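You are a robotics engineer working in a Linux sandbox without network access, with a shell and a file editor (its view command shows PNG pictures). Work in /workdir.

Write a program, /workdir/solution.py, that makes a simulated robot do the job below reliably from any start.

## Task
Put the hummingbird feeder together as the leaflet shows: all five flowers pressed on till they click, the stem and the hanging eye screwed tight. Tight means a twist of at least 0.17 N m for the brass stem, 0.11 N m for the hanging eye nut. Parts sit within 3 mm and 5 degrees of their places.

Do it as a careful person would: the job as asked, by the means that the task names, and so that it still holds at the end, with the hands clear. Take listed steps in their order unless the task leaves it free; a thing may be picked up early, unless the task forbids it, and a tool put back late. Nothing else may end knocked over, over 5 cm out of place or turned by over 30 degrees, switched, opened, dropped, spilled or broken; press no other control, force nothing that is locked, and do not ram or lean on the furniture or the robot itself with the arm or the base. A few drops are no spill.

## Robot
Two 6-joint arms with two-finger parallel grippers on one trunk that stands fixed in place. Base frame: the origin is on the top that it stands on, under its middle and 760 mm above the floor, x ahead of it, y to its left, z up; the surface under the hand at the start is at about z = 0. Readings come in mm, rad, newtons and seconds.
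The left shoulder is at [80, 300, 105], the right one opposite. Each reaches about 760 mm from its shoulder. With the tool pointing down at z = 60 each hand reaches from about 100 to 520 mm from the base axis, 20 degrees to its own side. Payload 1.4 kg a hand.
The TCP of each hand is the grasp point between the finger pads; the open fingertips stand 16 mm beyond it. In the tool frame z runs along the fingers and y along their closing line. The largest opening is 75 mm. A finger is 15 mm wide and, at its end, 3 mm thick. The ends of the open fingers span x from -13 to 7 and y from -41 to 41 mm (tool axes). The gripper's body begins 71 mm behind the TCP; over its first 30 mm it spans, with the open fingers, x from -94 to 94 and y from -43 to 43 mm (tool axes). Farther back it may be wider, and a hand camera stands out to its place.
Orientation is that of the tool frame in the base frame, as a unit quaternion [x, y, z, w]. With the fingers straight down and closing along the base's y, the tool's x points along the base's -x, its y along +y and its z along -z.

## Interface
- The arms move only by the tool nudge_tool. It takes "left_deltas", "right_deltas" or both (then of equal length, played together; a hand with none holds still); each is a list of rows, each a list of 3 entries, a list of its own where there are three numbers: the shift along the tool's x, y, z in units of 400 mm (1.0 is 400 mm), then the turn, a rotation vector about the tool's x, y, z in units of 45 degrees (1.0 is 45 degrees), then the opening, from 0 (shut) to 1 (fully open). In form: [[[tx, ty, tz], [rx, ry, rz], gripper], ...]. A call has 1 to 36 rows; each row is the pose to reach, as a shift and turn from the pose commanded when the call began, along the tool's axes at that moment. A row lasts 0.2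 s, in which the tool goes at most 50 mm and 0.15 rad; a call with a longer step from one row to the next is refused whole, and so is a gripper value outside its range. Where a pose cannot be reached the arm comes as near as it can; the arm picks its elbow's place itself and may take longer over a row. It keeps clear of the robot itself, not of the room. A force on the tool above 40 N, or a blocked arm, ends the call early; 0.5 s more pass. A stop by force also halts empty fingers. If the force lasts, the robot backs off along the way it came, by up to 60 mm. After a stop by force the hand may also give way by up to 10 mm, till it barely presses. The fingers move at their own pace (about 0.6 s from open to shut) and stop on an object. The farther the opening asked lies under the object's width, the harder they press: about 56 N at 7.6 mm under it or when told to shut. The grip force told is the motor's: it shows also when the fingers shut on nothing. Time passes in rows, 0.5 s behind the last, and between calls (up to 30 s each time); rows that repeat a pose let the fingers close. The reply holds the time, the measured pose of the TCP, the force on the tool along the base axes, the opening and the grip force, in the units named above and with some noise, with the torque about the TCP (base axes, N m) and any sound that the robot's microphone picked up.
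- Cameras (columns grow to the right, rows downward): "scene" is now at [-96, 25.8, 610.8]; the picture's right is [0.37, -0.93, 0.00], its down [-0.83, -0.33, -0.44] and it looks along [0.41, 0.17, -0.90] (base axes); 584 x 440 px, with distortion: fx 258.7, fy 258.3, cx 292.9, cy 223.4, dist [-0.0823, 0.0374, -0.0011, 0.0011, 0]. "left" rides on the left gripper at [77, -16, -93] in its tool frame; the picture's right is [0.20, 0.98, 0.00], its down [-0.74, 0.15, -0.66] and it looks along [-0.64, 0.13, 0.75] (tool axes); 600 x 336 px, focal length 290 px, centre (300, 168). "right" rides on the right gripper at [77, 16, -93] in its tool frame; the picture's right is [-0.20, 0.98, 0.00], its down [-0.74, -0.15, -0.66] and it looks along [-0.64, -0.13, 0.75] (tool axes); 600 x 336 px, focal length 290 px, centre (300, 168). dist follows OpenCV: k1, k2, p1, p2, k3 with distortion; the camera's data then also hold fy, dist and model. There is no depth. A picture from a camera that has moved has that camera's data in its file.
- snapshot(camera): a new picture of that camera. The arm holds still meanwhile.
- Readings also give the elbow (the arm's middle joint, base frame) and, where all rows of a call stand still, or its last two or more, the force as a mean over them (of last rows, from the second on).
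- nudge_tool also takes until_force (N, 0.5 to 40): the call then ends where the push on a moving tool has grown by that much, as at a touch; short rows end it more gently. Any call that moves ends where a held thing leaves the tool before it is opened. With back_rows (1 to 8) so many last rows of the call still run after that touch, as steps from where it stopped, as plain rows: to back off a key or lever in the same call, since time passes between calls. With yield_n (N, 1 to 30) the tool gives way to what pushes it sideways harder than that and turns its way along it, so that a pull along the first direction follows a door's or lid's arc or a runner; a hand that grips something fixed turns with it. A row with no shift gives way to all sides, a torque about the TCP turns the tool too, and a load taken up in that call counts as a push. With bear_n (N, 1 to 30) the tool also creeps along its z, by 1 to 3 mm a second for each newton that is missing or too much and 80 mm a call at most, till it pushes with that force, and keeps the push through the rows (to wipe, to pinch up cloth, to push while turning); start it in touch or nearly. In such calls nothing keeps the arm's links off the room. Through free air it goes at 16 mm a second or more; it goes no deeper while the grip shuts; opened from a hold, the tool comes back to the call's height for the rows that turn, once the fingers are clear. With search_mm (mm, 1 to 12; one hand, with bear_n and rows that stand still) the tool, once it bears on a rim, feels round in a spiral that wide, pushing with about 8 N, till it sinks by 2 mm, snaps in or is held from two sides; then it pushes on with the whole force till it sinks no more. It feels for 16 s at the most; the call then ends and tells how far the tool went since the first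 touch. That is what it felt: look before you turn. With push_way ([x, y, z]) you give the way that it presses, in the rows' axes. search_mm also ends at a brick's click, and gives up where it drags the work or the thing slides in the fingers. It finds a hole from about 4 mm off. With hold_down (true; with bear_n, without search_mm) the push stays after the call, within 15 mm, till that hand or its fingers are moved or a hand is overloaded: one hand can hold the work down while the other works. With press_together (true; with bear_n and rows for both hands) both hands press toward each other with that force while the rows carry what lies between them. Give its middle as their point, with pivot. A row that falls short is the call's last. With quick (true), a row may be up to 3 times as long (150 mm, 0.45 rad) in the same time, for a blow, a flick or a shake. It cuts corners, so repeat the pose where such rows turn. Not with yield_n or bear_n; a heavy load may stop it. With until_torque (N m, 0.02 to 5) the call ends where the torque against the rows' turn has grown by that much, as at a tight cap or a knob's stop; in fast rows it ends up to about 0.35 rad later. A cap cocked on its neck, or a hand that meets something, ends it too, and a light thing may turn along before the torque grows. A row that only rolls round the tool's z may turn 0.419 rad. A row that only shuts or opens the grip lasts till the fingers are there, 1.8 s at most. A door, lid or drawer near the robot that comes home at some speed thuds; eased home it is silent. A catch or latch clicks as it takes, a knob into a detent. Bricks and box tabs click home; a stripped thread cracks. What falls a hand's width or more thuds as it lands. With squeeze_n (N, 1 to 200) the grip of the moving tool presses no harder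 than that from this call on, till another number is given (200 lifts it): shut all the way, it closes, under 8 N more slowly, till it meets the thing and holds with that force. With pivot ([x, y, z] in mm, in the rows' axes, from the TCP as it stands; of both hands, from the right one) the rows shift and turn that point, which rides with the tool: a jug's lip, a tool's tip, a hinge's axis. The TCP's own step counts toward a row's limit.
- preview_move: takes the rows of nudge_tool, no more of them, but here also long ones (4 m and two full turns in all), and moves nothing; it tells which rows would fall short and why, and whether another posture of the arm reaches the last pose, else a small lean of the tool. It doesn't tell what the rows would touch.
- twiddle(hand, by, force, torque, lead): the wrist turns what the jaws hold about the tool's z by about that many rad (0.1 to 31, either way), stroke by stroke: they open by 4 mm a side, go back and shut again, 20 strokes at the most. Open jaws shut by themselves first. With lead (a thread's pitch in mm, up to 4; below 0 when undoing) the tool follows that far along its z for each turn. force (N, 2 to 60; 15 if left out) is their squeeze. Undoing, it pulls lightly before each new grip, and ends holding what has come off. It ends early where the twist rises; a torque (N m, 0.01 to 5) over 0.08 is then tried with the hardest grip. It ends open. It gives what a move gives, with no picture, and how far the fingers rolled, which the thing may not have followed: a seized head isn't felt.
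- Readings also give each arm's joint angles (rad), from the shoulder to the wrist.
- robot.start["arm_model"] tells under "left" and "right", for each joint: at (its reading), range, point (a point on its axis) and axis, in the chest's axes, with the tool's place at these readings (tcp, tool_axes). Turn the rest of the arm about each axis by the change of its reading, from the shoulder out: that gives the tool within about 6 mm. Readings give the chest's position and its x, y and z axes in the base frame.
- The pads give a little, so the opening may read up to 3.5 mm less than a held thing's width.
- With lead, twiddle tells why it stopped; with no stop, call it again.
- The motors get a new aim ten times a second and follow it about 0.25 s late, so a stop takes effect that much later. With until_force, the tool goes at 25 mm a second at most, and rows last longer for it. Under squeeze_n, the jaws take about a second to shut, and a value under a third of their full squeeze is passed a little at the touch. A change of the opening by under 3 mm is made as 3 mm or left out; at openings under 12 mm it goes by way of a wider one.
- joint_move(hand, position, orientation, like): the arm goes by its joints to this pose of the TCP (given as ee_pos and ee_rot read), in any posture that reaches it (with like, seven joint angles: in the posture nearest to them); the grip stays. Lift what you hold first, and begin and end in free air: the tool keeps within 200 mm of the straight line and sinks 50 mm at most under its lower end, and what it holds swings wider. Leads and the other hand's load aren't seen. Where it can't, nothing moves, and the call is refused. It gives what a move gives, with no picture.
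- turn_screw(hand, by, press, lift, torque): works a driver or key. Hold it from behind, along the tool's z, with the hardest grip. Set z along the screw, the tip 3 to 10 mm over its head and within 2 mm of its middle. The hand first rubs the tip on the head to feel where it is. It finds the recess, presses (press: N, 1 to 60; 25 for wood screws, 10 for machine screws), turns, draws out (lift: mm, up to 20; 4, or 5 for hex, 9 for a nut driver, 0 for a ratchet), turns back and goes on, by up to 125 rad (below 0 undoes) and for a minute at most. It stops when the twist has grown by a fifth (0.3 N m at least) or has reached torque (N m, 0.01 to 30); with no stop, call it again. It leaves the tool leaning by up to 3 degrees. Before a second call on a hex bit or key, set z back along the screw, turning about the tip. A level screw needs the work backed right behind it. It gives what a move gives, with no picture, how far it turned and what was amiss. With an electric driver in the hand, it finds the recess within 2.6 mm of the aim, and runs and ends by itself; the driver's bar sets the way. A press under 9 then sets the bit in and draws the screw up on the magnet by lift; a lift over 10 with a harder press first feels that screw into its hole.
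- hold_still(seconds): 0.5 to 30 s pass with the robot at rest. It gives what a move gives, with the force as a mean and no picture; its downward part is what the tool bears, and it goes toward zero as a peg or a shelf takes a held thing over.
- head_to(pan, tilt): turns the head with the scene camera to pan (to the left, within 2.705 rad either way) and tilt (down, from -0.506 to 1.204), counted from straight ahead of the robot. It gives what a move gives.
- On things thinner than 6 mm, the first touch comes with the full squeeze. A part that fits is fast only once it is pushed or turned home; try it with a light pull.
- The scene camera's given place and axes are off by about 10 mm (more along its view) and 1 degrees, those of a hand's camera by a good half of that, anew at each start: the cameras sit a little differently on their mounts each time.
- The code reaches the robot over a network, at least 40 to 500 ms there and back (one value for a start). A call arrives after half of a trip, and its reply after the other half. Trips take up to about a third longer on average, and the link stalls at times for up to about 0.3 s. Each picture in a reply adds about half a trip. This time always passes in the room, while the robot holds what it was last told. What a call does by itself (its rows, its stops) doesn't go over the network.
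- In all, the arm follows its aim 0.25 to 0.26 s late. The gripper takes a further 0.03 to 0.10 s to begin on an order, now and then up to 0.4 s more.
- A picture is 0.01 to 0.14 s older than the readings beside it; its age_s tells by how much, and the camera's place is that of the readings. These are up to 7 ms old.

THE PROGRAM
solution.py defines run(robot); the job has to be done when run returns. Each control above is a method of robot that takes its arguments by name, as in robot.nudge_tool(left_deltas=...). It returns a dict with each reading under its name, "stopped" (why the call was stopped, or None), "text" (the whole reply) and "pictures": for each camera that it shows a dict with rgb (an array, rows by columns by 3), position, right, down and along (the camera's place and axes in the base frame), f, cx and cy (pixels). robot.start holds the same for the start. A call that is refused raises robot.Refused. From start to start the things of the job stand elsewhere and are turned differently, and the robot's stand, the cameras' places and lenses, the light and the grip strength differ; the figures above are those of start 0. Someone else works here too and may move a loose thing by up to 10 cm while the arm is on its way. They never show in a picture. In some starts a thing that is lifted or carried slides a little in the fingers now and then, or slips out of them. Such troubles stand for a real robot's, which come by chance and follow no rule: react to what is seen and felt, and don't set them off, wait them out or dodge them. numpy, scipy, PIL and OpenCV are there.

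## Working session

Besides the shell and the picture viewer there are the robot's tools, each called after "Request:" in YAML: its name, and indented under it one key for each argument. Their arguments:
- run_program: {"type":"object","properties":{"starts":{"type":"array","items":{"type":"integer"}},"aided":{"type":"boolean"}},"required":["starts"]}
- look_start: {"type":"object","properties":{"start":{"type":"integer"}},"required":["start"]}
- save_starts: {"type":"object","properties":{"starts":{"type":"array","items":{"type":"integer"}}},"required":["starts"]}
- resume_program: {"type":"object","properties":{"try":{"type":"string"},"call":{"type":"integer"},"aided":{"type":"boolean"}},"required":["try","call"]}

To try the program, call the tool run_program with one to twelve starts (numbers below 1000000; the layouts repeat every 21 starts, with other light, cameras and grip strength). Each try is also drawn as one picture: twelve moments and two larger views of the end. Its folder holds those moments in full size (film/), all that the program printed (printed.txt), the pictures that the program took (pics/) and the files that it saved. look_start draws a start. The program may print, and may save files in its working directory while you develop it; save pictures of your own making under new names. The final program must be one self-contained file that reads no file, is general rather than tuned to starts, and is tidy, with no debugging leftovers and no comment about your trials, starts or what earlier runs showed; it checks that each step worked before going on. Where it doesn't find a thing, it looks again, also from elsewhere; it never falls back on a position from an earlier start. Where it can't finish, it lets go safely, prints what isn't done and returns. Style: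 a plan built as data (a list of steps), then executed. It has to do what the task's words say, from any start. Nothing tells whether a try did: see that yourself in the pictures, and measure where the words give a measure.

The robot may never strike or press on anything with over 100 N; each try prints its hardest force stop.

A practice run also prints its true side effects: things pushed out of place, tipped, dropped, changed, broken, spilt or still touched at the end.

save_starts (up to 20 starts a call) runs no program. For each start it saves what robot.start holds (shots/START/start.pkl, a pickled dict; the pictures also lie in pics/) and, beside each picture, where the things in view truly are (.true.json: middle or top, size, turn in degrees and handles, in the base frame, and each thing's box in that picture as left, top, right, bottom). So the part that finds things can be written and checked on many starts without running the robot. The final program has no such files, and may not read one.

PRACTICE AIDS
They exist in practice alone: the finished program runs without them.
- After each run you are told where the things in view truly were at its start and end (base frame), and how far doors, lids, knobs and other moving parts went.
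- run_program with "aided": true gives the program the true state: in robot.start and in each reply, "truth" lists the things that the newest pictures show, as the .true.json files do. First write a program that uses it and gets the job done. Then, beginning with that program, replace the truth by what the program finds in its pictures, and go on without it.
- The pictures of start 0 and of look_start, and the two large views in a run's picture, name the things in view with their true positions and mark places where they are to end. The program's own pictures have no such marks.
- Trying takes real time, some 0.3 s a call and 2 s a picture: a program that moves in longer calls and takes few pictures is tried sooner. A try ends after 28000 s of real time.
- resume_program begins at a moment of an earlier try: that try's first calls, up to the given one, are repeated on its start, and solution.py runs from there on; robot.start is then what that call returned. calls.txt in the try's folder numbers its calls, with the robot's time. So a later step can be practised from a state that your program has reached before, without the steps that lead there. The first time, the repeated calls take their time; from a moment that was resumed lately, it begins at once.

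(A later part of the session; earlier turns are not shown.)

```bash
cd /workdir; cat src/a_base.py src/g_motion.py
```

```text
"""Puts the hummingbird feeder together with the left arm, guided by its hand camera.

The arm first calibrates itself on the parts it sees. Each part is then found by its outline,
picked up, measured in the fingers against its seat in one picture, and set on, pressed or screwed.
"""
from collections import Counter
from contextlib import suppress
from dataclasses import dataclass, field
from functools import lru_cache
from itertools import groupby, islice, product, takewhile

import cv2
import numpy as np
from scipy import ndimage as ndi
from scipy.spatial import ConvexHull
from scipy.spatial.transform import Rotation

# ---------------------------------------------------------------- geometry (mm, degrees)

UP = np.array([0.0, 0.0, 1.0])


def unit(v):
    v = np.asarray(v, float)
    return v / np.maximum(np.linalg.norm(v, axis=-1, keepdims=True), 1e-12)


def spin(axis, degrees):
    return cv2.Rodrigues(np.radians(degrees) * np.asarray(axis, float))[0]


def rotvec(matrix):
    return Rotation.from_matrix(matrix).as_rotvec()


def pose(rotation=np.eye(3), position=(0, 0, 0)):
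    out = np.eye(4)
    out[:3, :3], out[:3, 3] = rotation, position
    return out


def inverse(t):
    return np.linalg.inv(t)


def carry(t, points):
    return np.asarray(points, float) @ t[:3, :3].T + t[:3, 3]


def shifted(t, offset):
    return pose(t[:3, :3], t[:3, 3] + offset)


def turned(t, axis, degrees, about):
    r = spin(axis, degrees)
    return pose(r, about - r @ about) @ t


def separation(a, b, lever):
    """How far two poses are apart, a turn counting as the way that the end of a lever goes."""
    angle = np.arccos(np.clip((np.trace(a[:3, :3].T @ b[:3, :3]) - 1) / 2, -1, 1))
    return max(np.linalg.norm(b[:3, 3] - a[:3, 3]), lever * angle)


def between(a, b, share):
    w = rotvec(a[:3, :3].T @ b[:3, :3])
    return pose(a[:3, :3] @ spin(np.degrees(w), share), a[:3, 3] + share * (b[:3, 3] - a[:3, 3]))


def heading(degrees):
    return np.array([np.cos(np.radians(degrees)), np.sin(np.radians(degrees)), 0.0])


def bearing(v):
    return np.degrees(np.arctan2(v[1], v[0]))


def wrap(degrees):
    return (degrees + 180) % 360 - 180


def lean_of(t):
    return np.degrees(np.arccos(np.clip(t[2, 2], -1, 1)))


def righted(t, lean=0.0):
    """The motion about its own origin that leaves a thing with this lean."""
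    axis = np.cross(t[:3, 2], UP) if abs(t[2, 2]) < 1 - 1e-9 else t[:3, 1]
    return turned(np.eye(4), unit(axis), lean_of(t) - lean, t[:3, 3])


def hand_rotation(azimuth, tilt, lean=0.0):
    """Camera facing along the azimuth, fingers tilted forward from straight down."""
    down = np.diag([-1.0, 1.0, -1.0])
    return spin(UP, azimuth) @ spin([0, 1, 0], -tilt) @ spin([1, 0, 0], lean) @ down


def solve(residuals, x, scale, rounds=10):
    """Robust least squares; returns the solution and its residuals."""
    def cost(r):
        return np.log1p((r / scale) ** 2).sum()

    x = np.array(x, float)
    r = residuals(x)
    for _ in range(rounds):
        jac = np.stack([(residuals(x + 1e-4 * e) - r) / 1e-4 for e in np.eye(len(x))], 1)
        weighted = jac / (1 + (r / scale) ** 2)[:, None]
        step = np.linalg.solve(weighted.T @ jac + 1e-9 * np.eye(len(x)), weighted.T @ r)
        for share in (1, 0.4, 0.1):
            trial = residuals(x - share * step)
            if cost(trial) < cost(r):
                break
        else:
            break
        gain = cost(r) - cost(trial)
        x, r = x - share * step, trial
        if gain < 1e-4 * cost(r):
            break
    return x, r




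# ---------------------------------------------------------------- moving among the parts

BODY = np.array([[x, y, z] for x in (-94, 94) for y in (-45, 45) for z in (-71, -180)])
WRIST = np.concatenate([circle(80, 16) + [-46, 0, z] for z in (-133, -197)])
TRAY_HALF, TRAY_RIM, TALLEST_LOOSE = 105.0, 16.0, 104.0
# The leaflet stands a little way behind the tray and leans back.
LEAFLET_GAP, INTO_LEAFLET = 20.0, spin([0, 1, 0], 20)[:, 0]
MARGIN, BITE, SLACK = 14.0, 6.0, 14.0
SHOULDER, ELBOW = np.eye(6)[1:3]
WAYS_UP = ((0, SHOULDER), (0.5, ELBOW))
LIFTS = (0, 0.05, 0.1, 0.17, 0.26, 0.38, 0.5, 0.65, 0.8)
LEVERS = np.array([380, 380, 330, 300, 300, 280])
CLEAR_PIXEL = np.array([300.0, 90.0])


def holding(point, azimuth, tilt):
    """The tool pose with a point between the pads, near their ends."""
    r = hand_rotation(azimuth, tilt)
    return pose(r, point - (TIP - BITE) * r[:, 2])


def carrying(held, place, azimuth, lean=0.0):
    """The tool pose that has a held part upright, or leaning, with its foot at a place."""
    tool = pose(hand_rotation(azimuth, 0))
    tool = righted(tool @ held.pose, lean) @ tool
    return shifted(tool, place - (tool @ held.pose)[:3, 3])


def azimuth_of(tool):
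    return bearing(tool[:3, 1]) - 90


def paced(corners):
    """Postures along a path through joint space that sets out and arrives slowly."""
    length, marks = np.r_[0, np.cumsum(np.abs(np.diff(corners, axis=0) * LEVERS).max(1) + 1e-6)], [0]
    while marks[-1] < length[-1]:
        marks.append(marks[-1] + min(36, 8 + 0.7 * marks[-1], 4 + 0.4 * (length[-1] - marks[-1])))
    return list(np.stack([np.interp(marks[1:], length, column) for column in np.transpose(corners)], 1))


class Gauge:
    """Tells how much room the hand and its load have at a tool pose."""

    def __init__(self, things, width, load=None):
        pieces = hand_pieces(width) + [BODY, WRIST] + ([load.points()] if load else [])
        self.hulls, self.corners = [faces(piece) for piece in pieces], np.concatenate(pieces)
        self.points = np.concatenate([np.zeros((0, 3))] + [thing.points() for thing in things])

    def gap(self, tool):
        local = carry(inverse(tool), self.points)
        local = local[np.linalg.norm(local, axis=1) < 250]
        return min(outside(planes, local).min(initial=100) for planes in self.hulls)

    def room(self, tool, floor):
        above = carry(tool, self.corners)[:, 2].min() - floor
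        return min(above, self.gap(tool))

    def aloft(self, tool):
        """Whether the fingers are clear of the table and the body of the tray's rim."""
        return carry(tool, self.corners[:8])[:, 2].min() > 0 and carry(tool, np.r_[BODY, WRIST])[:, 2].min() > TRAY_RIM + 3

    def fits(self, tool, gap):
        return self.aloft(tool) and self.gap(tool) > gap


class Bench:
    """The arm among the things it knows of. The held part's pose is in the tool frame.

    While in doubt, it takes it that things may be anywhere.
    """

    def __init__(self, robot):
        self.arm = Arm(robot)
        self.loose, self.feeder, self.held, self.tray = [], [], None, None
        self.in_doubt, self.setbacks = True, 0

    def things(self, but=None):
        return [thing for thing in self.loose + self.feeder if thing is not but]

    def gauge(self):
        width = self.held.width() if self.held else max(self.arm.width(), self.arm.opening)
        return Gauge(self.things(), width, self.held)

    def floor(self):
        """The height above which there is nothing but what the arm knows of."""
        return TALLEST_LOOSE if self.in_doubt else TRAY_RIM

    def skyline(self):
        """The height that the hand keeps above on its way, since the feeder may be moved at any time."""
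        return max([self.floor()] + [thing.top() for thing in self.feeder])

    def leeway(self, tool):
        q = self.arm.joints_for(tool) if self.in_bounds(tool) else None
        return 0 if q is None else self.arm.leeway(q)

    def reaches(self, *tools, leeway=0.07):
        return all(self.leeway(tool) > leeway for tool in tools)

    def easiest(self, azimuths, tools_at):
        """The first azimuth at whose tool poses the arm has ample leeway, or else that with the most."""
        return max(azimuths, key=lambda azimuth: min(0.15, *map(self.leeway, tools_at(azimuth))))

    def in_bounds(self, tool):
        """Whether the hand is clear of the trunk, of what stands at the left and of the leaflet behind the tray."""
        body = carry(tool, BODY)
        foremost = (np.r_[body[::2], carry(tool, WRIST)] @ INTO_LEAFLET).max()
        before_leaflet = self.tray is None or foremost < INTO_LEAFLET[0] * (self.tray[0] + TRAY_HALF + LEAFLET_GAP)
        return before_leaflet and body[:, 1].max() < 600 and np.linalg.norm(carry(tool, [0, 0, -70])[:2]) > 95

    def travel(self, goal, floor=None, settle=False):
        """Goes to a pose or a posture, lifting the arm at the shoulder or elbow as far as the things need it."""
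        start, end = self.arm.aim, goal if goal.ndim == 1 else self.arm.joints_for(goal)
        if end is None:
            raise Trouble("a pose is out of reach")
        gauge, leeway = self.gauge(), min(0, self.arm.leeway(start) - 0.02)

        def clear(a, b, height, need):
            return all(gauge.room(self.arm.pose_at(q), height) > need and self.arm.leeway(q) > leeway
                       for q in paced([a, b])[::-1])

        def lifted(q, height):
            need = min(MARGIN, gauge.room(self.arm.pose_at(q), TRAY_RIM)) - 3
            high = [(cost + lift, q - lift * joints) for cost, joints in WAYS_UP for lift in LIFTS]
            return [(cost, up) for cost, up in high if clear(up, up, height, MARGIN) and clear(q, up, TRAY_RIM, need)]

        for height in (floor or self.skyline(), self.floor()):
            ways = product(lifted(start, height), lifted(end, height))
            for (_, up), (_, over) in sorted(ways, key=lambda way: way[0][0] + way[1][0]):
                if clear(over, up, height, MARGIN):
                    return self.arm.follow(paced([start, up, over, end]), settle=settle)
        raise Trouble("there is no free way")

    def rise(self, height):
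        """Goes straight up by so much, or as far as the arm can."""
        here = self.arm.pose_at(self.arm.aim)
        for share in (1, 0.8, 0.6, 0.4, 0.2):
            postures = self.arm.track([shifted(here, share * height * UP)], 9)
            if postures:
                with suppress(Shortfall):
                    self.arm.follow(postures)
                return

    def look_at(self, point, azimuth, tilt, distance, berth=MARGIN):
        """Takes a picture of a point from the free pose that is nearest to the wanted one."""
        self.arm.opening = FULL_OPENING
        gauge = self.gauge()
        changes = product((0, 25, 50, 80, 120), (0, 20, -20, 45, -45, 75, -75, 110, -110), (0, 10, -10, 20, 32))
        for farther, turn, more in sorted(changes, key=lambda c: 0.6 * c[0] + abs(c[1]) + 2 * abs(c[2])):
            r = hand_rotation(azimuth + turn, tilt + more)
            camera = Camera(pose(r), self.arm.error)
            tool = pose(r, point - camera.position - (distance + farther) * unit(camera.rays(CLEAR_PIXEL)))
            if gauge.room(tool, self.floor()) > MARGIN + 2 and gauge.gap(tool) > berth and self.leeway(tool) > 0.1:
                self.travel(tool)
                return self.arm.look()
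        raise Trouble("there is no free view")

    def grasps(self, thing, tilts):
        """Tool poses at which the open hand fits round a loose part, the handiest first.

        After a setback another side is tried first.
        """
        point, period = thing.grip(), SHAPES[thing.kind].period
        gauge = Gauge(self.things(but=thing), thing.width() + SLACK)
        handy = self.arm.outward(point) + (0, 0, 55, -55)[self.setbacks % 4]
        if lying(thing.pose):
            options = [(0, bearing(thing.pose[:3, 2]) + turn) for turn in (0, 180)]
        else:
            options = [(80 * bool(period and turn % period), bearing(thing.pose[:3, 0]) + turn)
                       for turn in range(0, 360, 12)]
        options.sort(key=lambda o: o[0] + abs(wrap(o[1] - handy)))
        for gap, tilt, (_, azimuth) in product((5, 1.5), tilts, options):
            tool = holding(point, azimuth, tilt)
            above = shifted(tool, self.headroom(thing, tool) * UP)
            if gauge.fits(tool, gap) and gauge.fits(shifted(tool, 15 * UP), gap) and self.reaches(tool, above):
                yield tool

    def headroom(self, thing, tool):
        """How far the hand has to rise for its fingertips to pass over a thing."""
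        return thing.top() + TIP + 8 - tool[2, 3]

    def close_on(self, thing):
        if abs(self.arm.grip(0, squeeze_n=KINDS[thing.kind].squeeze) - thing.width()) > 4:
            raise Trouble(f"the fingers did not get the {thing.kind}")

    def pick(self, thing, tool):
        """Takes a last look at a loose part, grips it with the tool's pose corrected, and lifts it."""
        planned = thing.grip()
        view = self.look_at(thing.points().mean(0), azimuth_of(tool), 10, 170)
        found = refine(view, thing.kind, thing.pose, 14)
        if found.support < PLAIN:
            raise Trouble(f"the {thing.kind} is not where it was")
        turn = wrap(bearing(found.pose[:3, 2]) - bearing(thing.pose[:3, 2])) * lying(thing.pose)
        thing.pose = found.pose
        tool = shifted(turned(tool, UP, turn, planned), thing.grip() - planned)
        self.arm.opening = thing.width() + SLACK
        self.travel(shifted(tool, self.headroom(thing, tool) * UP), TRAY_RIM)
        self.arm.move(shifted(tool, 8 * UP), step=9)
        self.arm.move(tool, step=4)
        short = self.arm.where()[2, 3] - tool[2, 3]
        if short > 2.5:
            self.arm.move(shifted(tool, -short * UP), step=4)
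        if self.arm.where()[2, 3] > tool[2, 3] + 9:
            raise Trouble(f"the fingers do not get down beside the {thing.kind}")
        self.close_on(thing)
        held = Thing(thing.kind, inverse(self.arm.where()) @ thing.pose, thing.upturned)
        square = unit(held.pose[:3, 2] * [1, 0, 1])
        held.pose = turned(held.pose, np.cross(held.pose[:3, 2], square), np.degrees(1), held.grip())
        held.pose = shifted(held.pose, -held.grip() * [0, 1, 0])
        self.held, self.arm.clicked = held, False
        self.loose.remove(thing)
        self.rise(32)

    def sight_held(self, view):
        """Measures how the part sits in the fingers."""
        tool, shape = view.tool(), SHAPES[self.held.kind]
        t, _ = slide([view], shape, tool @ self.held.pose, 7, view.camera().pose[:3, :2].T)
        across = unit(np.cross(tool[:3, 1], t[:3, 2]))
        axes = np.array([across, np.cross(t[:3, 2], across), t[:3, 2]]).T
        pivot = carry(inverse(self.held.pose), self.held.grip())
        sway = KINDS[self.held.kind].sway
        found = fit(view, shape, t, [2, 1, 2, sway / 5, sway, 15 * bool(shape.period)], pivot, axes)
        if found.support < 0.35:
            raise Trouble(f"the {self.held.kind} is not seen in the fingers")
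        self.held.pose = inverse(tool) @ found.pose

    def let_go(self, thing):
        """Opens the fingers round a thing and rises clear of it."""
        self.arm.press(0)
        self.arm.grip(self.arm.width() + SLACK)
        self.held = None
        self.rise(self.headroom(thing, self.arm.where()))
```

```bash
cd /workdir; cat src/i_job.py
```

```text
# ---------------------------------------------------------------- the job

HOVER = 6.0
DITHER = np.r_[np.zeros((2, 3)), circle(2.5, 4)]
CIRCLING = (0, 4, 7, 10, 5)
SWIRL = [min(1, turn / 90, (810 - turn) / 90) * heading(turn) for turn in range(45, 811, 45)]
UPRIGHT_ENOUGH = {"stem": (0, 7), "nut": (0, 12, 20, 28, 34, 39), "flower": (0, 10, 18), "cup": (0, 15, 25, 32)}
ON_ITS_SIDE = (85, 92, 99, 104)
TILTS = (12, 18, 25, 30, 0, -12)
TURNS = sorted(range(-105, 106, 15), key=abs)
# How far a twist reading must exceed the twist asked for, given the wrist's friction, and where turning stops.
TWIST_SURE, TWIST_AMPLE = 0.15, 0.22


class Job(Watch):
    """Builds the feeder."""

    # Fetching and putting down

    def places(self, held, leans, spots=None, turns=TURNS, but=None):
        """Tool poses that bring a held part down at a free spot with one of the leans."""
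        gauge = Gauge(self.things(but), held.width() + SLACK, held)
        for lean in leans:
            down = carrying(held, np.zeros(3), 0, lean)
            points = carry(down, held.points())
            down = shifted(down, -np.r_[(points.min(0) + points.max(0))[:2] / 2, points[:, 2].min()])
            if gauge.aloft(shifted(down, TRAY_FLOOR * UP)):
                for turn, spot in product(turns, spots or self.spare_spots(held.kind)):
                    tool = pose(spin(UP, self.arm.outward(spot) + turn), spot) @ down
                    if gauge.fits(tool, 8) and self.reaches(tool, shifted(tool, 30 * UP)):
                        yield tool

    def put_down(self, places):
        """Lowers the held part at the first of the places. Gives it as it should come to rest."""
        tool = next(places, None)
        if tool is None:
            raise Trouble(f"there is no place to put the {self.held.kind}")
        self.travel(shifted(tool, 30 * UP))
        self.arm.move(shifted(tool, 6 * UP), step=6)
        self.arm.move(tool, step=2)
        thing, self.held = come_to_rest(self.held.kind, tool @ self.held.pose), None
        return thing

    def upending(self, thing):
        """A grasp of a part and the least lean at which it can then be put down, or None."""
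        grasps = list(self.grasps(thing, (0, 12, -12, 20, -20, 26, -26, 31, -31, 35, -35)))
        for lean, tool in product(ON_ITS_SIDE if thing.upturned else UPRIGHT_ENOUGH[thing.kind], grasps):
            held = Thing(thing.kind, inverse(tool) @ thing.pose, thing.upturned)
            if next(self.places(held, [lean + 2], but=thing), None) is not None:
                return tool, lean
        return None

    def stand_up(self, thing, at_once):
        """Puts a part down nearer to upright and within reach, or first lays it so that this can be done."""
        plainly = next(self.grasps(thing, (0, 12, -12, 24, -24, 33)), None), None
        tool, lean = at_once and self.upending(thing) or plainly
        if tool is None:
            raise Trouble(f"the {thing.kind} lies where the hand cannot take it")
        self.pick(thing, tool)
        self.sight_held(self.arm.look())
        if lean is None:
            across = self.places(self.held, [lean_of(thing.pose)], turns=(90, -90, 70, -70, 50, -50))
            places = (t for t in islice(across, 24) if self.upending(come_to_rest(thing.kind, t @ self.held.pose)))
        else:
            places = self.places(self.held, lean + np.arange(7))
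        self.loose.append(self.put_down(places))
        self.let_go(self.loose[-1])

    def fetch(self, kind, tilts):
        """Takes a part of this kind upright into the hand."""
        for attempt in range(5):
            things = sorted((t for t in self.loose if t.kind == kind), key=lambda t: round(lean_of(t.pose) / 20))
            if not things:
                raise Trouble(f"no {kind} is in sight")
            for thing in things:
                tool = next(self.grasps(thing, tilts), None) if lean_of(thing.pose) < 20 else None
                if tool is not None:
                    return self.pick(thing, tool)
            self.stand_up(things[-1], at_once=attempt > 0 or self.setbacks % 3 < 2)
        raise Trouble(f"the {kind} does not get upright")

    def stand_basin(self, step):
        """Brings the basin to where the arm has room to work on the feeder's top."""
        self.fetch(step.kind, (25, 30, 20))
        spots = sorted(WORK_SPOTS, key=lambda s: any(np.linalg.norm((t.core() - s)[:2]) < 145 for t in self.loose))
        self.add_to_feeder(self.put_down(self.places(self.held, [0], spots)))
        return self.feeder[0]

    # Setting parts on

    def seat(self, step, height):
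        """The point of the feeder, in its own frame, where the step's part goes."""
        if step.kind != "flower":
            return height * UP
        return SPIGOTS[min(set(range(5)) - set(self.ports()))] + height * UP

    def over(self, step, height, azimuth):
        return carrying(self.held, carry(self.feeder[0].pose, self.seat(step, height)), azimuth)

    def clear_height(self, step):
        """The height on the feeder at which the step's part passes over all of it."""
        return max(step.entry, max(t.top() for t in self.feeder) - self.feeder[0].pose[2, 3]) + HOVER

    def tilts_for(self, point):
        """The hand's tilts with which it can work at a point."""
        azimuths = self.arm.outward(point) + np.array([30, 55])
        return [tilt for tilt in TILTS if any(self.reaches(holding(point, a, tilt)) for a in azimuths)] or [30]

    def sight_both(self, step):
        view = self.arm.look()
        self.sight_held(view)
        if not self.sight_feeder(view, self.seat(step, step.entry)):
            raise Trouble("the feeder is not where it was")

    def align(self, step, azimuth):
        """Brings the held part just over its seat, measuring both in the same pictures."""
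        for _ in range(4):
            self.sight_both(step)
            goal = self.over(step, step.entry + HOVER, azimuth)
            if np.linalg.norm((goal - self.arm.where())[:3, 3]) < 3:
                return
            self.arm.move(shifted(goal, max(self.arm.where()[2, 3] - goal[2, 3], 0) * UP), goal, step=8, settle=True)

    def align_cover(self, step, azimuth):
        """The cover hides the basin, so the two are measured side by side."""
        high = self.clear_height(step) + 2 * HOVER
        self.travel(shifted(self.over(step, high, azimuth), 115 * heading(azimuth + 90)), settle=True)
        self.sight_both(step)
        self.arm.move(self.over(step, high, azimuth), step=20)
        self.arm.move(self.over(step, step.entry + HOVER, azimuth), step=5, settle=True)
        self.sight_held(self.arm.look())

    def offset_from(self, step, height):
        """Where the held part's foot is from its seat at a height."""
        return (self.arm.where() @ self.held.pose)[:3, 3] - carry(self.feeder[0].pose, self.seat(step, height))

    def astray(self, step):
        """Whether the held part has missed its seat. The cover hides its own, so there the readings have to tell."""
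        if step.kind != "cover":
            self.sight_both(step)
        miss = self.offset_from(step, step.rest)
        return miss[2] < -4.5 or step.kind != "cover" and np.linalg.norm(miss[:2]) > 4.5

    def lower(self, step, azimuth, offset):
        """Lowers the held part gently, circling it wider and wider where it is held up. Tells whether it went on."""
        start = self.arm.home_in(shifted(self.over(step, step.entry + 2, azimuth), offset))
        end = shifted(start, (step.rest - step.entry - 2) * UP)
        for radius in CIRCLING:
            if radius:
                middle = shifted(end, (self.offset_from(step, step.rest)[2] - 4) * UP)
                self.arm.move(*[shifted(middle, radius * way) for way in SWIRL], step=12, push=2)
            for _ in range(5):
                before = self.offset_from(step, step.rest)[2]
                self.arm.move(shifted(end, max(before - 10, -5) * UP), step=2, push=2)
                if not 4 < self.offset_from(step, step.rest)[2] < before - 5:
                    break
            if self.astray(step):
                break
            if self.offset_from(step, step.rest)[2] < min(0.45 * (step.entry - step.rest), 5):
                return True
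        return False

    def set_on(self, step):
        """Fetches the step's part and leaves it, still gripped, loosely on its seat."""
        high = self.clear_height(step)
        point = carry(self.feeder[0].pose, self.seat(step, high + KINDS[step.kind].holds[0][0] + 5))
        self.fetch(step.kind, self.tilts_for(point))
        azimuths = self.arm.outward(point) + np.array([50, 40, 30, 15] * bool(step.turns) + TURNS)
        azimuth = self.easiest(azimuths, lambda a: (self.over(step, high + 3, a), self.over(step, step.rest - 5, a)))
        if step.kind != "cover":
            self.travel(self.over(step, high, azimuth), settle=True)
        for offset in DITHER:
            (self.align_cover if step.kind == "cover" else self.align)(step, azimuth)
            if self.lower(step, azimuth, spin(UP, azimuth) @ offset):
                break
            self.arm.move(self.over(step, step.entry + HOVER, azimuth), step=4, settle=True)
        else:
            raise Trouble(f"the {step.kind} does not go on")
        yaw = pose(spin(UP, bearing((self.arm.where() @ self.held.pose)[:3, 0])))
        if step.kind == "cover":
            self.feeder[0].pose = shifted(yaw, self.feeder[0].pose[:3, 3])
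        thing, self.held = Thing(step.kind, shifted(yaw, carry(self.feeder[0].pose, self.seat(step, step.seat)))), None
        self.add_to_feeder(thing)
        return thing

    def take_hold(self, thing):
        """Comes down on a part of the feeder and grips it."""
        if self.look_at_feeder(thing) is None:
            raise Trouble("the feeder is not where it was")
        point, tilt = thing.grip(), self.tilts_for(thing.grip() + 20 * UP)[0]
        azimuth = self.easiest(self.arm.outward(point) + np.array(TURNS), lambda a: [holding(point, a, tilt)])
        tool = holding(point, azimuth, tilt)
        heights = [shifted(tool, share * (self.headroom(thing, tool) + 7) * UP) for share in (1, 0.7, 0.4)]
        self.arm.opening, self.arm.clicked = thing.width() + SLACK, False
        self.travel(next(filter(self.reaches, heights), tool))
        self.arm.move(tool, step=5)
        self.close_on(thing)

    # The ways to make a part fast

    def rest(self, thing, step):
        """Parts that only lie on their seats need nothing more."""

    def clip(self, thing, step):
        """Presses harder and harder till the part clicks.

        One that is seen on its spigot and takes a second full press without a click is on already.
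        """
        thing.work += 1
        for newtons in range(8, 34, 4):
            if not self.arm.clicked:
                self.arm.press(newtons)
        if not self.arm.clicked and thing.work < 2:
            raise Trouble(f"the {thing.kind} does not click")

    def screw(self, thing, step):
        """Turns a part down stroke by stroke till the twist rises, then tightens it."""
        axis, tilt = thing.grip(), 180 - lean_of(self.arm.where())
        first, last = (self.farthest_turn(axis + 3 * UP, tilt, sense) for sense in (1, -1))
        needed, limit = 360 * step.turns, 0.12
        enough = max(thing.work, needed) + 0.6 * needed
        while thing.work < enough:
            tool = self.arm.pose_at(self.arm.aim)
            pace = {"step": 20, "until_torque": limit} if thing.work > 0.8 * needed else {}
            stopped = self.arm.move(*arc(tool, last, axis), push=5 if thing.work < 300 else 9, release=True, **pace)
            stiff = stopped or self.arm.twist() > 0.2
            thing.work += clockwise(tool, azimuth_of(self.arm.where()))
            self.regrip(thing, holding(axis, first, tilt))
            if stiff and self.tighten(thing, step):
                return
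            limit += 0.04 * stopped
        raise Trouble(f"the {thing.kind} does not get tight")

    def farthest_turn(self, point, tilt, sense):
        """The last azimuth, going to one side, at which the hand can hold a point."""
        azimuths = self.arm.outward(point) + sense * np.arange(0, 121, 5)
        within = takewhile(lambda a: self.reaches(holding(point, a, tilt), leeway=0.1), azimuths[1:])
        return [azimuths[0], *within][-1]

    def regrip(self, thing, tool):
        """Opens, turns back about the part and grips it again."""
        self.arm.grip(thing.width() + SLACK)
        self.arm.move(*arc(tool, azimuth_of(self.arm.where()), thing.grip())[::-1], tool, step=60, quick=True)
        self.close_on(thing)

    def tighten(self, thing, step):
        """Turns on by small steps with the hardest grip, holding the feeder down. Tells if the twist was there."""
        self.arm.grip(0, squeeze_n=200)
        self.arm.press(14)
        tool, excess = self.arm.pose_at(self.arm.aim), []
        for angle in range(3, 46, 3):
            self.arm.move(turned(tool, UP, -angle, thing.grip()), push=14)
            excess.append(self.arm.twist() - step.twist)
            if excess[-1] > TWIST_AMPLE or angle > 18 and excess[-1] < 0:
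                break
        self.arm.move(turned(tool, UP, 4 - angle, thing.grip()), push=14)
        return excess[-1] > TWIST_AMPLE or np.mean(excess[-3:]) > TWIST_SURE

    # Running the plan

    def steps_left(self):
        """The steps of the plan whose parts are not yet fast on the feeder."""
        done = census(thing for thing in self.feeder if thing.fast)
        return [step for i, step in enumerate(PLAN) if census(PLAN[:i + 1])[step.kind] > done[step.kind]]

    def do(self, step):
        """Does what is left of a step and checks the result."""
        thing = next((t for t in self.feeder if t.kind == step.kind and not t.fast), None)
        if thing:
            self.take_hold(thing)
        else:
            thing = step.bring(self, step)
        step.finish(self, thing, step)
        thing.fast = True
        self.let_go(thing)
        self.inspect()

    def free_hand(self):
        """Puts down what the hand still holds, opens it and rises."""
        self.arm.press(0)
        if self.held and self.arm.width() > self.held.width() - 6:
            self.rise(max(30, self.skyline() + MARGIN - foot(self.held.kind, self.arm.where() @ self.held.pose)))
            leans = [0, lean_of(pose(hand_rotation(0, 0)) @ self.held.pose)]
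            self.loose.append(self.put_down(self.places(self.held, leans)))
        self.held = None
        self.arm.grip(self.arm.width() + SLACK)
        self.rise(60)

    def take_stock(self):
        """Frees the hand and finds out anew where everything is. A bare basin counts as a loose part."""
        self.free_hand()
        views = self.find_feeder() if len(self.feeder) > 1 else []
        if views:
            self.inspect()
        elif len(self.feeder) > 2:
            raise Trouble("the feeder is not found")
        else:
            self.feeder = []
        self.survey(views)
        self.in_doubt = False

    def withdraw(self):
        """Leaves the hand open, high above the table and away from the feeder."""
        try:
            self.free_hand()
            self.travel(pose(hand_rotation(0, 20), [280, 300, 190]))
        except (Trouble, self.arm.robot.Refused) as trouble:
            print(f"Trouble while withdrawing the hand: {trouble}")
        self.arm.grip(FULL_OPENING)


def clockwise(tool, azimuth):
    """How far a tool has to turn clockwise to face along an azimuth."""
    return (azimuth_of(tool) - azimuth + 20) % 360 - 20


def arc(tool, azimuth, axis):
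    """Poses that turn a tool clockwise about an upright axis till it faces along an azimuth."""
    sweep = clockwise(tool, azimuth)
    return [turned(tool, UP, -a, axis) for a in np.linspace(0, sweep, int(abs(sweep) / 15) + 2)[1:]]


@dataclass
class Step:
    """A part, how it is brought to its place and how it is made fast there.

    Heights are those of its foot on the feeder: where it meets its seat, where it rests loosely and
    where it ends. A thread takes about so many turns, and the twist is the least that counts as tight, in N m.
    """
    text: str
    kind: str
    bring: object
    finish: object
    entry: float = 0.0
    rest: float = 0.0
    seat: float = 0.0
    turns: float = 0.0
    twist: float = 0.0


PLAN = [
    Step("stand the basin within reach", "basin", Job.stand_basin, Job.rest),
    Step("lay the cover on the basin", "cover", Job.set_on, Job.rest, entry=61, rest=COVER_FOOT, seat=COVER_FOOT),
    *[Step(f"press flower {n} on till it clicks", "flower", Job.set_on, Job.clip,
           entry=48.5, rest=42.3, seat=FLOWER_FOOT) for n in range(1, 6)],
    Step("screw the brass stem tight", "stem", Job.set_on, Job.screw,
         entry=70, rest=66.5, seat=58, turns=6, twist=0.17),
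    Step("slide the ant moat cup onto the stem", "cup", Job.set_on, Job.rest, entry=156, rest=117.5, seat=117.5),
    Step("screw the hanging eye tight", "nut", Job.set_on, Job.screw,
         entry=156, rest=152, seat=145.7, turns=6, twist=0.11),
]
PATIENCE = 9


def execute(job):
    """Works through the plan, taking stock after each trouble, till it is done or makes no headway."""
    fewest_left = len(PLAN)
    while (job.in_doubt or job.steps_left()) and job.setbacks < PATIENCE:
        try:
            if job.in_doubt:
                job.take_stock()
            else:
                job.do(job.steps_left()[0])
                if len(job.steps_left()) < fewest_left:
                    fewest_left, job.setbacks = len(job.steps_left()), 0
        except (Trouble, job.arm.robot.Refused) as trouble:
            print(f"Trouble: {trouble}")
            job.in_doubt, job.setbacks = True, job.setbacks + 1


def run(robot):
    fold_right_arm(robot)
    job = Job(robot)
    execute(job)
    job.withdraw()
    if job.steps_left():
        print("Not done: " + "; ".join(step.text for step in job.steps_left()))
    else:
        print("The feeder is put together" + (", but the last check failed." if job.in_doubt else "."))
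```

```bash
cd /workdir; cat src/h_watch.py src/b_arm.py
```

```text
# ---------------------------------------------------------------- keeping track of the feeder and the parts

# Where the hand looks at the table from: the TCP, the azimuth, the tilt and the lean.
SURVEY = [((230, 320, 150), -60, 20, 10), ((290, 430, 150), -80, -10, 10), ((260, 380, 150), 80, 5, -20),
          ((260, 410, 150), 150, -10, 0), ((290, 370, 150), 90, 20, -20), ((340, 220, 150), 70, -5, -10),
          ((270, 120, 150), 20, -5, -10), ((270, -50, 160), 30, 5, -20), ((190, -100, 160), -70, 20, 0),
          ((230, 30, 150), -60, 10, 0), ((230, 180, 150), -70, 0, 10), ((310, 160, 150), -130, -10, 10),
          ((250, -40, 150), -110, 20, 0), ((250, -60, 150), -140, 5, 10)]
WORK_SPOTS = np.array([[190, -25, 0], [185, -50, 0], [180, -75, 0], [175, -100, 0]], float)
COVER_FOOT, COVER_TOP, FLOWER_FOOT = 28.0, 39.5, 40.0
SPIGOTS = circle(SPIGOT_RING, 5)
STUD, ROD_END = lathe((58, 3.7), (69, 3.7)), lathe((145, 2.8), (155.6, 2.8))


class Watch(Bench):
    """Finds things and looks the feeder over. The feeder's parts are listed from the basin upward."""

    def __init__(self, robot):
        super().__init__(robot)
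        self.calibrated, self.tours, self.cover_spot = False, 0, None

    def tour(self):
        """Pictures of the whole table, from other places each time."""
        shift = 22 * heading(137 * self.tours) * bool(self.tours)
        self.tours += 1
        self.arm.opening, views = FULL_OPENING, []
        gauge = self.gauge()
        for position, *angles in SURVEY:
            q = self.arm.joints_for(pose(hand_rotation(*angles), position + shift))
            raised = [] if q is None else [q - lift * SHOULDER for lift in LIFTS[:6]]
            q = next((q for q in raised if gauge.room(self.arm.pose_at(q), TALLEST_LOOSE) > MARGIN + 8), None)
            if q is not None:
                self.travel(q, TALLEST_LOOSE, settle=not self.calibrated)
                views.append(self.arm.look())
        return views

    def survey(self, views):
        """Finds the loose parts anew, looking again while some are missing. It adds to the views given."""
        wanted = Counter({name: kind.count for name, kind in KINDS.items()}) - census(self.feeder)
        for _ in range(3 if wanted else 0):
            views = views[-16:] + self.tour()
            self.calibrated = self.calibrated or calibrate(self.arm, views) >= 12
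            for floors in ((3,), (3, 22, COVER_TOP)) if self.calibrated else ():
                self.loose = find(views, wanted, self.feeder, floors)
                if census(self.loose) == wanted:
                    return self.ground()
        return self.ground()

    def ground(self):
        """Notes where the parts were first seen, and sets those near the table's height on it or on the tray."""
        small = np.array([thing.core() for thing in self.loose if thing.kind not in ("basin", "cover")])
        if self.tray is None and len(small):
            self.tray = (small.min(0) + small.max(0)) / 2
        for thing in self.loose:
            height = foot(thing.kind, thing.pose)
            if height < 11:
                on_tray = self.tray is not None and np.abs(thing.core() - self.tray)[:2].max() < TRAY_HALF
                thing.pose = shifted(thing.pose, (TRAY_FLOOR * on_tray - height) * UP)
            if thing.kind == "cover" and self.cover_spot is None:
                self.cover_spot = thing.pose[:3, 3] * [1, 1, 0]

    def spare_spots(self, kind):
        """Where a part may be put aside: in the tray if it is small, where the cover lay, or where the work is."""
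        spots = [] if self.cover_spot is None else [self.cover_spot, *(self.cover_spot + circle(55, 6))]
        if self.tray is not None and kind not in ("basin", "cover"):
            grid = [np.r_[self.tray[:2] + offset, TRAY_FLOOR] for offset in product((0, -38, 38), repeat=2)]
            return grid + spots
        return spots + list(WORK_SPOTS)

    def shift_feeder(self, motion):
        for thing in self.feeder:
            thing.pose = motion @ thing.pose

    def add_to_feeder(self, thing):
        self.feeder = sorted(self.feeder + [thing], key=lambda t: t.pose[2, 3])

    def feeder_shape(self):
        if len(self.feeder) == 1:
            return SHAPES["basin"]
        stub = {"cover": STUD, "flower": STUD, "cup": ROD_END}.get(self.feeder[-1].kind)
        layers = [] if stub is None else [("yellow", [stub])]
        for colour, things in groupby(self.feeder[:0:-1], lambda t: t.kind != "flower" and KINDS[t.kind].colour):
            layers.append((colour, [piece for t in things for piece in t.pieces(inverse(self.feeder[0].pose))]))
        return Shape(layers, 72, {"dot": SPIGOTS + (COVER_FOOT + SPIGOT_Z) * UP,
                                  "eye": SPIGOTS + (FLOWER_FOOT + EYE_Z) * UP})

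    def ports(self):
        """The flowers on the feeder, by the numbers of their spigots."""
        frame = inverse(self.feeder[0].pose)
        return {round(bearing(carry(frame, t.core())) / 72) % 5: t for t in self.feeder if t.kind == "flower"}

    def sight_feeder(self, view, point):
        """Measures where a point of the feeder is as seen from here. Tells whether the feeder was seen."""
        shape, before = self.feeder_shape(), self.feeder[0].pose
        screens = self.held.pieces(view.tool()) if self.held else []
        t, _ = slide([view], shape, before, 14, screens=screens)
        spread = [3, 3, 3, 0.15, 0.15, 5] if shape.period else [3, 3, 0 if self.held else 2, 0, 0, 0]
        found = fit(view, shape, t, spread, point, screens=screens)
        if found.support < 0.4 or abs(found.pose[2, 3]) > 10:
            return False
        upright = righted(found.pose) @ found.pose
        upright = shifted(upright, carry(found.pose, point) - carry(upright, point))
        taken = self.ports()
        turn = max(range(5), key=lambda k: sum(((i + k) % 5 in taken) == (sort == "eye") for sort, i in found.marks))
        self.shift_feeder(upright @ pose(spin(UP, -72 * turn)) @ inverse(before))
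        return True

    def find_feeder(self):
        """Looks for the cover's red disc round its last place. Gives the pictures, or none if it is not found."""
        cover, views = self.feeder[1], []
        last = cover.core()
        for turns in ((0, 45), (-45, 0), (70, -70), (25, -25)):
            outward = self.arm.outward(cover.core())
            views += [self.look_at(cover.core(), outward + turn, 20, 330, berth=90) for turn in turns]
            near = [lump for lump in lumps(views, ["red", "yellow"], last[2]) if np.linalg.norm(lump[0] - last) < 170]
            middle, radius = max(near, key=lambda lump: lump[1], default=(last, 0))
            if radius > 45:
                self.shift_feeder(pose(position=(middle - cover.core()) * [1, 1, 0]))
            if any(self.sight_feeder(view, COVER_TOP * UP) for view in views[::-1]):
                return views
        return []

    def look_at_feeder(self, thing, turn=0):
        """Takes a picture of a part of the feeder and gives it, if it shows the feeder."""
        middle = thing.points().mean(0)
        view = self.look_at(middle, self.arm.outward(middle) + turn, 12, 190)
        return view if self.sight_feeder(view, carry(inverse(self.feeder[0].pose), middle)) else None

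    def checklist(self):
        """What is looked for on the feeder: its topmost part and a flower on each spigot."""
        top, ports = [t for t in self.feeder if t.kind != "flower"][-1], self.ports()
        spots = SPIGOTS + FLOWER_FOOT * UP if len(self.feeder) > 1 else []
        return [top] + [ports.get(i) or Thing("flower", self.feeder[0].pose @ pose(position=spot), work=1)
                        for i, spot in enumerate(spots)]

    def at_its_height(self, view, thing):
        if thing in self.feeder[:2]:
            return True
        shape = SHAPES[thing.kind]
        turns = [thing.pose @ pose(spin(UP, turn)) for turn in (range(0, 180, 20) if shape.period else [0])]
        found = max((fit(view, shape, t, [0.1, 0.1, 2, 0, 0, 20 * bool(shape.period)]) for t in turns),
                    key=lambda f: f.support)
        return found.support > 0.4 and abs(found.pose[2, 3] - thing.pose[2, 3]) < 3

    def inspect(self):
        """Looks the feeder over. What two pictures show to be otherwise than thought is noted as a trouble."""
        doubts, seated, misses = dict.fromkeys(range(len(self.checklist())), 0), False, 0
        for turn in (0, 50, -50, 20, 80, -80, -20):
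            unsettled = [i for i, doubt in doubts.items() if 0 <= doubt < 2] or [0] * (not seated and doubts[0] < 0)
            if not unsettled or misses == 2:
                break
            view = self.look_at_feeder(self.checklist()[unsettled[0]], turn)
            if view is None:
                misses += 1
                continue
            seated = seated or self.at_its_height(view, self.checklist()[0])
            for i, thing in enumerate(self.checklist()):
                there = thing in self.feeder[:2] or presence(view, thing, [t for t in self.feeder if t is not thing])
                if there is not None:
                    doubts[i] += -1 if there == (thing in self.feeder) else 1
        if misses == 2:
            raise Trouble("the feeder is not where it was")
        things, remarks = self.checklist(), []
        for thing in (things[i] for i, doubt in doubts.items() if doubt > 0):
            remarks.append(f"a {thing.kind} is {'missing' if thing in self.feeder else 'on unexpectedly'}")
            (self.feeder.remove if thing in self.feeder else self.add_to_feeder)(thing)
        if not seated and things[0] in self.feeder:
            things[0].fast = False
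            remarks.append(f"the {things[0].kind} is not seen at its height")
        if remarks:
            raise Trouble(", ".join(remarks))
# ---------------------------------------------------------------- the arm

JOINTS = [0, 1, 3, 4, 5, 6]
FRICTION_LAG = np.array([5, 8, 9, 6.5, 6, 7.5]) * 1e-3
STIFFNESS = np.array([80, 80, 80, 10, 10, 10])
SHAKE = (2.4, -2.2, 2, -1.8, 1.6, -1.4, 1.3, -1.2, 1.1, -1, 0.9, -0.8, 0.7, -0.5, 0)
SHAKE_WAY = np.array([1, 1, -1, 1, 1, 1])
FULL_OPENING = 75.0
TIP = 14.6
CAMERA_MOUNT = pose(Rotation.from_matrix(np.array(
    [[0.2028, 0.9792, 0], [-0.7383, 0.153, -0.6569], [-0.6433, 0.133, 0.754]]).T).as_matrix(),
    [77.4, -15.9, -92.6])
FOCAL, CENTRE = 290.2, np.array([299.5, 167.5])
# The robot keeps its hand, taken as balls (x, y, z, radius), off its body, taken as posts (x, y, top, radius).
HAND_BALLS = np.array([[96, -19, -93, 33], [0, 58, -57, 32], [0, -58, -57, 32],
                       [0, 38, -6, 34], [0, -38, -6, 34], [-50, 0, -70, 89]])
BODY_POSTS = np.array([[60, 300, 110, 40], [60, 234, 37, 24], [60, 366, 37, 24], [-25, 0, 600, 1], [0, 0, 46, 27],
                       [60, -300, 150, 45], [60, -234, 37, 24]])

# What calibration finds: offsets of joints 2 to 6, the base's height, the camera's shift and turn, the base's tilt.
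OFFSETS, HEIGHT, CAMERA, TILT = slice(0, 5), 5, slice(6, 12), slice(12, 14)
USUAL_ERROR = np.array([1.0, 0, 0, 0, 0, 0, 0, 0, 0, 0, 0, 0, -0.1, -1.15])
ERROR_SPREAD = np.array([0.8, 1.5, 3, 3, 3, 5, 4, 4, 7, 0.6, 0.6, 0.6, 0.15, 0.25])
JOINT_PLAY = np.radians([0.15, 0.05, 0.05, 0.1, 0.18, 0.1])


class Trouble(Exception):
    """A step did not go as it should."""


class Shortfall(Trouble):
    """The robot would not take the arm all the way."""


def fold_right_arm(robot):
    """Raises the idle hand and draws it back, which leaves the left arm room on that side."""
    shares = np.linspace(0, 1, 15)[1:].tolist()
    robot.nudge_tool(right_deltas=[[[0.33 * s, 0, -s], [0, -2 * s, 0], 1] for s in shares])


class Camera:
    def __init__(self, tool, error):
        e = error[CAMERA]
        self.pose = tool @ CAMERA_MOUNT @ pose(spin(e[3:6], 1), e[:3])
        self.position = self.pose[:3, 3]

    def local(self, points):
        return (np.asarray(points, float) - self.position) @ self.pose[:3, :3]

    def project(self, points):
        p = self.local(points)
        return CENTRE + FOCAL * p[..., :2] / np.maximum(p[..., 2:], 1.0)

    def rays(self, pixels):
        p = (np.asarray(pixels, float) - CENTRE) / FOCAL
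        return np.concatenate([p, np.ones_like(p[..., :1])], -1) @ self.pose[:3, :3].T

    def at_height(self, pixels, z):
        rays = self.rays(pixels)
        reach = (z - self.position[2]) / np.minimum(rays[..., 2], -1e-3)
        return self.position + rays * reach[..., None]


class Arm:
    """The left arm, moved by true poses: its calibration stands between them and the motors."""

    def __init__(self, robot):
        self.robot, self.reply = robot, robot.start
        model = robot.start["arm_model"]["left"]
        chest = np.array(robot.start["chest position"])
        self.rest = np.array(model["at"])[JOINTS]
        self.limits = np.array(model["range"])[JOINTS]
        self.points = np.array(model["point"])[JOINTS] + chest
        self.axes = unit(np.array(model["axis"])[JOINTS])
        self.home = pose(Rotation.from_matrix(np.array(model["tool_axes"]).T).as_matrix(),
                         np.array(model["tcp"]) + chest)
        self.error = USUAL_ERROR
        self.opening, self.clicked = FULL_OPENING, False
        self.anchor()

    def forward(self, q, jacobian=False):
        t, points, axes = np.eye(4), [], []
        for point, axis, angle in zip(self.points, self.axes, np.degrees(q - self.rest)):
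            points.append(carry(t, point))
            axes.append(t[:3, :3] @ axis)
            r = spin(axis, angle)
            t = t @ pose(r, point - r @ point)
        t = t @ self.home
        if jacobian:
            return t, np.vstack([np.cross(axes, t[:3, 3] - points).T, 200 * np.array(axes).T])
        return t

    def offsets(self, error):
        return np.radians(np.r_[0, error[OFFSETS]])

    def stand(self, error):
        """The motion that takes the arm's base to where it truly is."""
        return shifted(turned(np.eye(4), np.r_[error[TILT], 0], 1, self.points[0]), error[HEIGHT] * UP)

    def joints_for(self, target, near=None):
        """Joint readings at which the tool truly has this pose, or None if out of reach."""
        target = inverse(self.stand(self.error)) @ target
        if near is None:
            q = self.rest.copy()
            q[0] = -np.radians(self.outward(target[:3, 3]))
        else:
            q = near + self.offsets(self.error)
        for _ in range(40):
            t, jac = self.forward(q, True)
            miss = np.r_[target[:3, 3] - t[:3, 3], 200 * rotvec(target[:3, :3] @ t[:3, :3].T)]
            if np.abs(miss).max() < 0.01:
                q = q - self.offsets(self.error)
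                return q if self.leeway(q) > 0.03 else None
            step = np.linalg.solve(jac.T @ jac + 25 * np.eye(6), jac.T @ miss)
            q = q + step * min(1, 0.4 / np.abs(step).max())
        return None

    def leeway(self, q):
        """How far a posture is from the joints' ends and from meeting the body, 100 mm counting as a radian."""
        ways = np.maximum(carry(self.forward(q), HAND_BALLS[:, :3])[:, None] - BODY_POSTS[:, :3], [-np.inf, -np.inf, 0])
        gaps = np.linalg.norm(ways, axis=-1) - BODY_POSTS[:, 3] - HAND_BALLS[:, 3:]
        return min(gaps.min() / 100, (q - self.limits[:, 0]).min(), (self.limits[:, 1] - q).min())

    def outward(self, point):
        return bearing(np.asarray(point)[:2] - self.points[0, :2])

    def joints(self):
        return np.array(self.reply["left_joint angles"])[JOINTS]

    def read_pose(self):
        return pose(self.forward(self.joints())[:3, :3], self.reply["left_ee_pos"])

    def correct(self, read, q, error=None):
        error = self.error if error is None else error
        return self.stand(error) @ self.forward(q + self.offsets(error)) @ inverse(self.forward(q)) @ read

    def pose_at(self, q):
        return self.stand(self.error) @ self.forward(q + self.offsets(self.error))

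    def where(self):
        return self.correct(self.read_pose(), self.joints())

    def width(self):
        return self.reply["left_opening"]

    def twist(self):
        """The clockwise twist in N m: the mean of the reading and of what the wrist's lag tells."""
        return (self.reply["left_moment"][2] + STIFFNESS[5] * (self.joints()[5] - self.aim[5])) / 2

    def anchor(self):
        """Takes the place where the arm rests for the place it is told to be."""
        self.command, self.lead, self.push = self.read_pose(), np.zeros(6), 0.0
        self.aim = self.joints()
        for _ in range(2):
            t, jac = self.forward(self.aim, True)
            self.aim = self.aim + np.linalg.pinv(jac) @ np.r_[self.command[:3, 3] - t[:3, 3], 0, 0, 0]

    def send(self, rows, **options):
        self.reply = self.robot.nudge_tool(left_deltas=rows, **options)
        self.clicked |= "snap" in self.reply["text"]

    def play(self, postures, **options):
        """Sends joint postures as rows of tool poses. Tells whether a stop that was asked for came."""
        poses, longest = [self.command], 90 if options.get("quick") else 45
        for goal in map(self.forward, postures):
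            last = poses[-1]
            count = int(separation(last, goal, 320) / longest) + 1
            poses += [between(last, goal, i / count) for i in range(1, count)] + [goal]
        for first in range(1, len(poses), 36):
            batch = poses[first:first + 36]
            steps = [inverse(self.command) @ t for t in batch]
            rows = [[(s[:3, 3] / 400).tolist(), (rotvec(s[:3, :3]) / (np.pi / 4)).tolist(),
                     float(self.opening / FULL_OPENING)] for s in steps]
            self.send(rows, **options)
            stop = self.reply["stopped"]
            if stop or "out of reach" in self.reply["text"]:
                self.anchor()
                if stop and "until_torque" in options and "torque" in stop:
                    return True
                raise Trouble(stop) if stop else Shortfall("the arm fell short")
            self.command = batch[-1]
        return False

    def track(self, waypoints, step=30.0, start=None):
        """Joint postures along straight lines through true poses, or None if out of reach."""
        q, postures = self.aim if start is None else start, []
        here = self.pose_at(q)
        for goal in waypoints:
            count = int(separation(here, goal, 222) / step) + 1
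            for i in range(count):
                q = self.joints_for(between(here, goal, (i + 1) / count), q)
                if q is None:
                    return None
                postures.append(q)
            here = goal
        return postures + [q]

    def follow(self, postures, push=0.0, release=False, settle=False, **options):
        """Goes through postures, each joint led by its friction, and comes to push down with so many N.

        Releasing lets the push die away over the last rows. Settling shakes the friction off at the end.
        """
        postures, rows = postures + postures[-1:] * (2 + int(abs(push - self.push) / 3) - len(postures)), []
        for i, q in enumerate(postures, 1):
            wanted = min(push, 3 * (len(postures) - i)) if release else push
            self.lead = np.clip(self.lead + (q - self.aim) / 1e-3, -1, 1)
            self.aim, self.push = q, self.push + np.clip(wanted - self.push, -3, 3)
            rows.append(q + self.lead * FRICTION_LAG - self.push * self.forward(q, True)[1][2] / 1000 / STIFFNESS)
        if settle:
            rows += [self.aim + a * SHAKE_WAY * FRICTION_LAG for a in SHAKE]
        stopped = self.play(rows, **options)
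        if settle:
            self.anchor()
        return stopped

    def move(self, *waypoints, step=30.0, **options):
        postures = self.track(waypoints, step)
        if postures is None:
            raise Trouble("a pose is out of reach")
        return self.follow(postures, **options)

    def home_in(self, goal):
        """Creeps till the readings show the tool right over or at the goal. Gives the pose that was aimed at."""
        aimed = goal
        for _ in range(4):
            self.move(aimed, step=2)
            miss = (goal - self.where())[:3, 3] * [1, 1, 0]
            if np.linalg.norm(miss) < 0.45:
                break
            aimed = shifted(aimed, 0.8 * miss)
        return aimed

    def press(self, newtons):
        if newtons != self.push:
            self.follow([self.aim], newtons)

    def grip(self, opening, **options):
        self.opening = min(opening, FULL_OPENING)
        row = [[0, 0, 0], [0, 0, 0], float(self.opening / FULL_OPENING)]
        self.send([row] * 2, **options)
        return self.width()

    def look(self):
        return View(self, self.robot.snapshot(camera="left")["pictures"]["left"]["rgb"])
```

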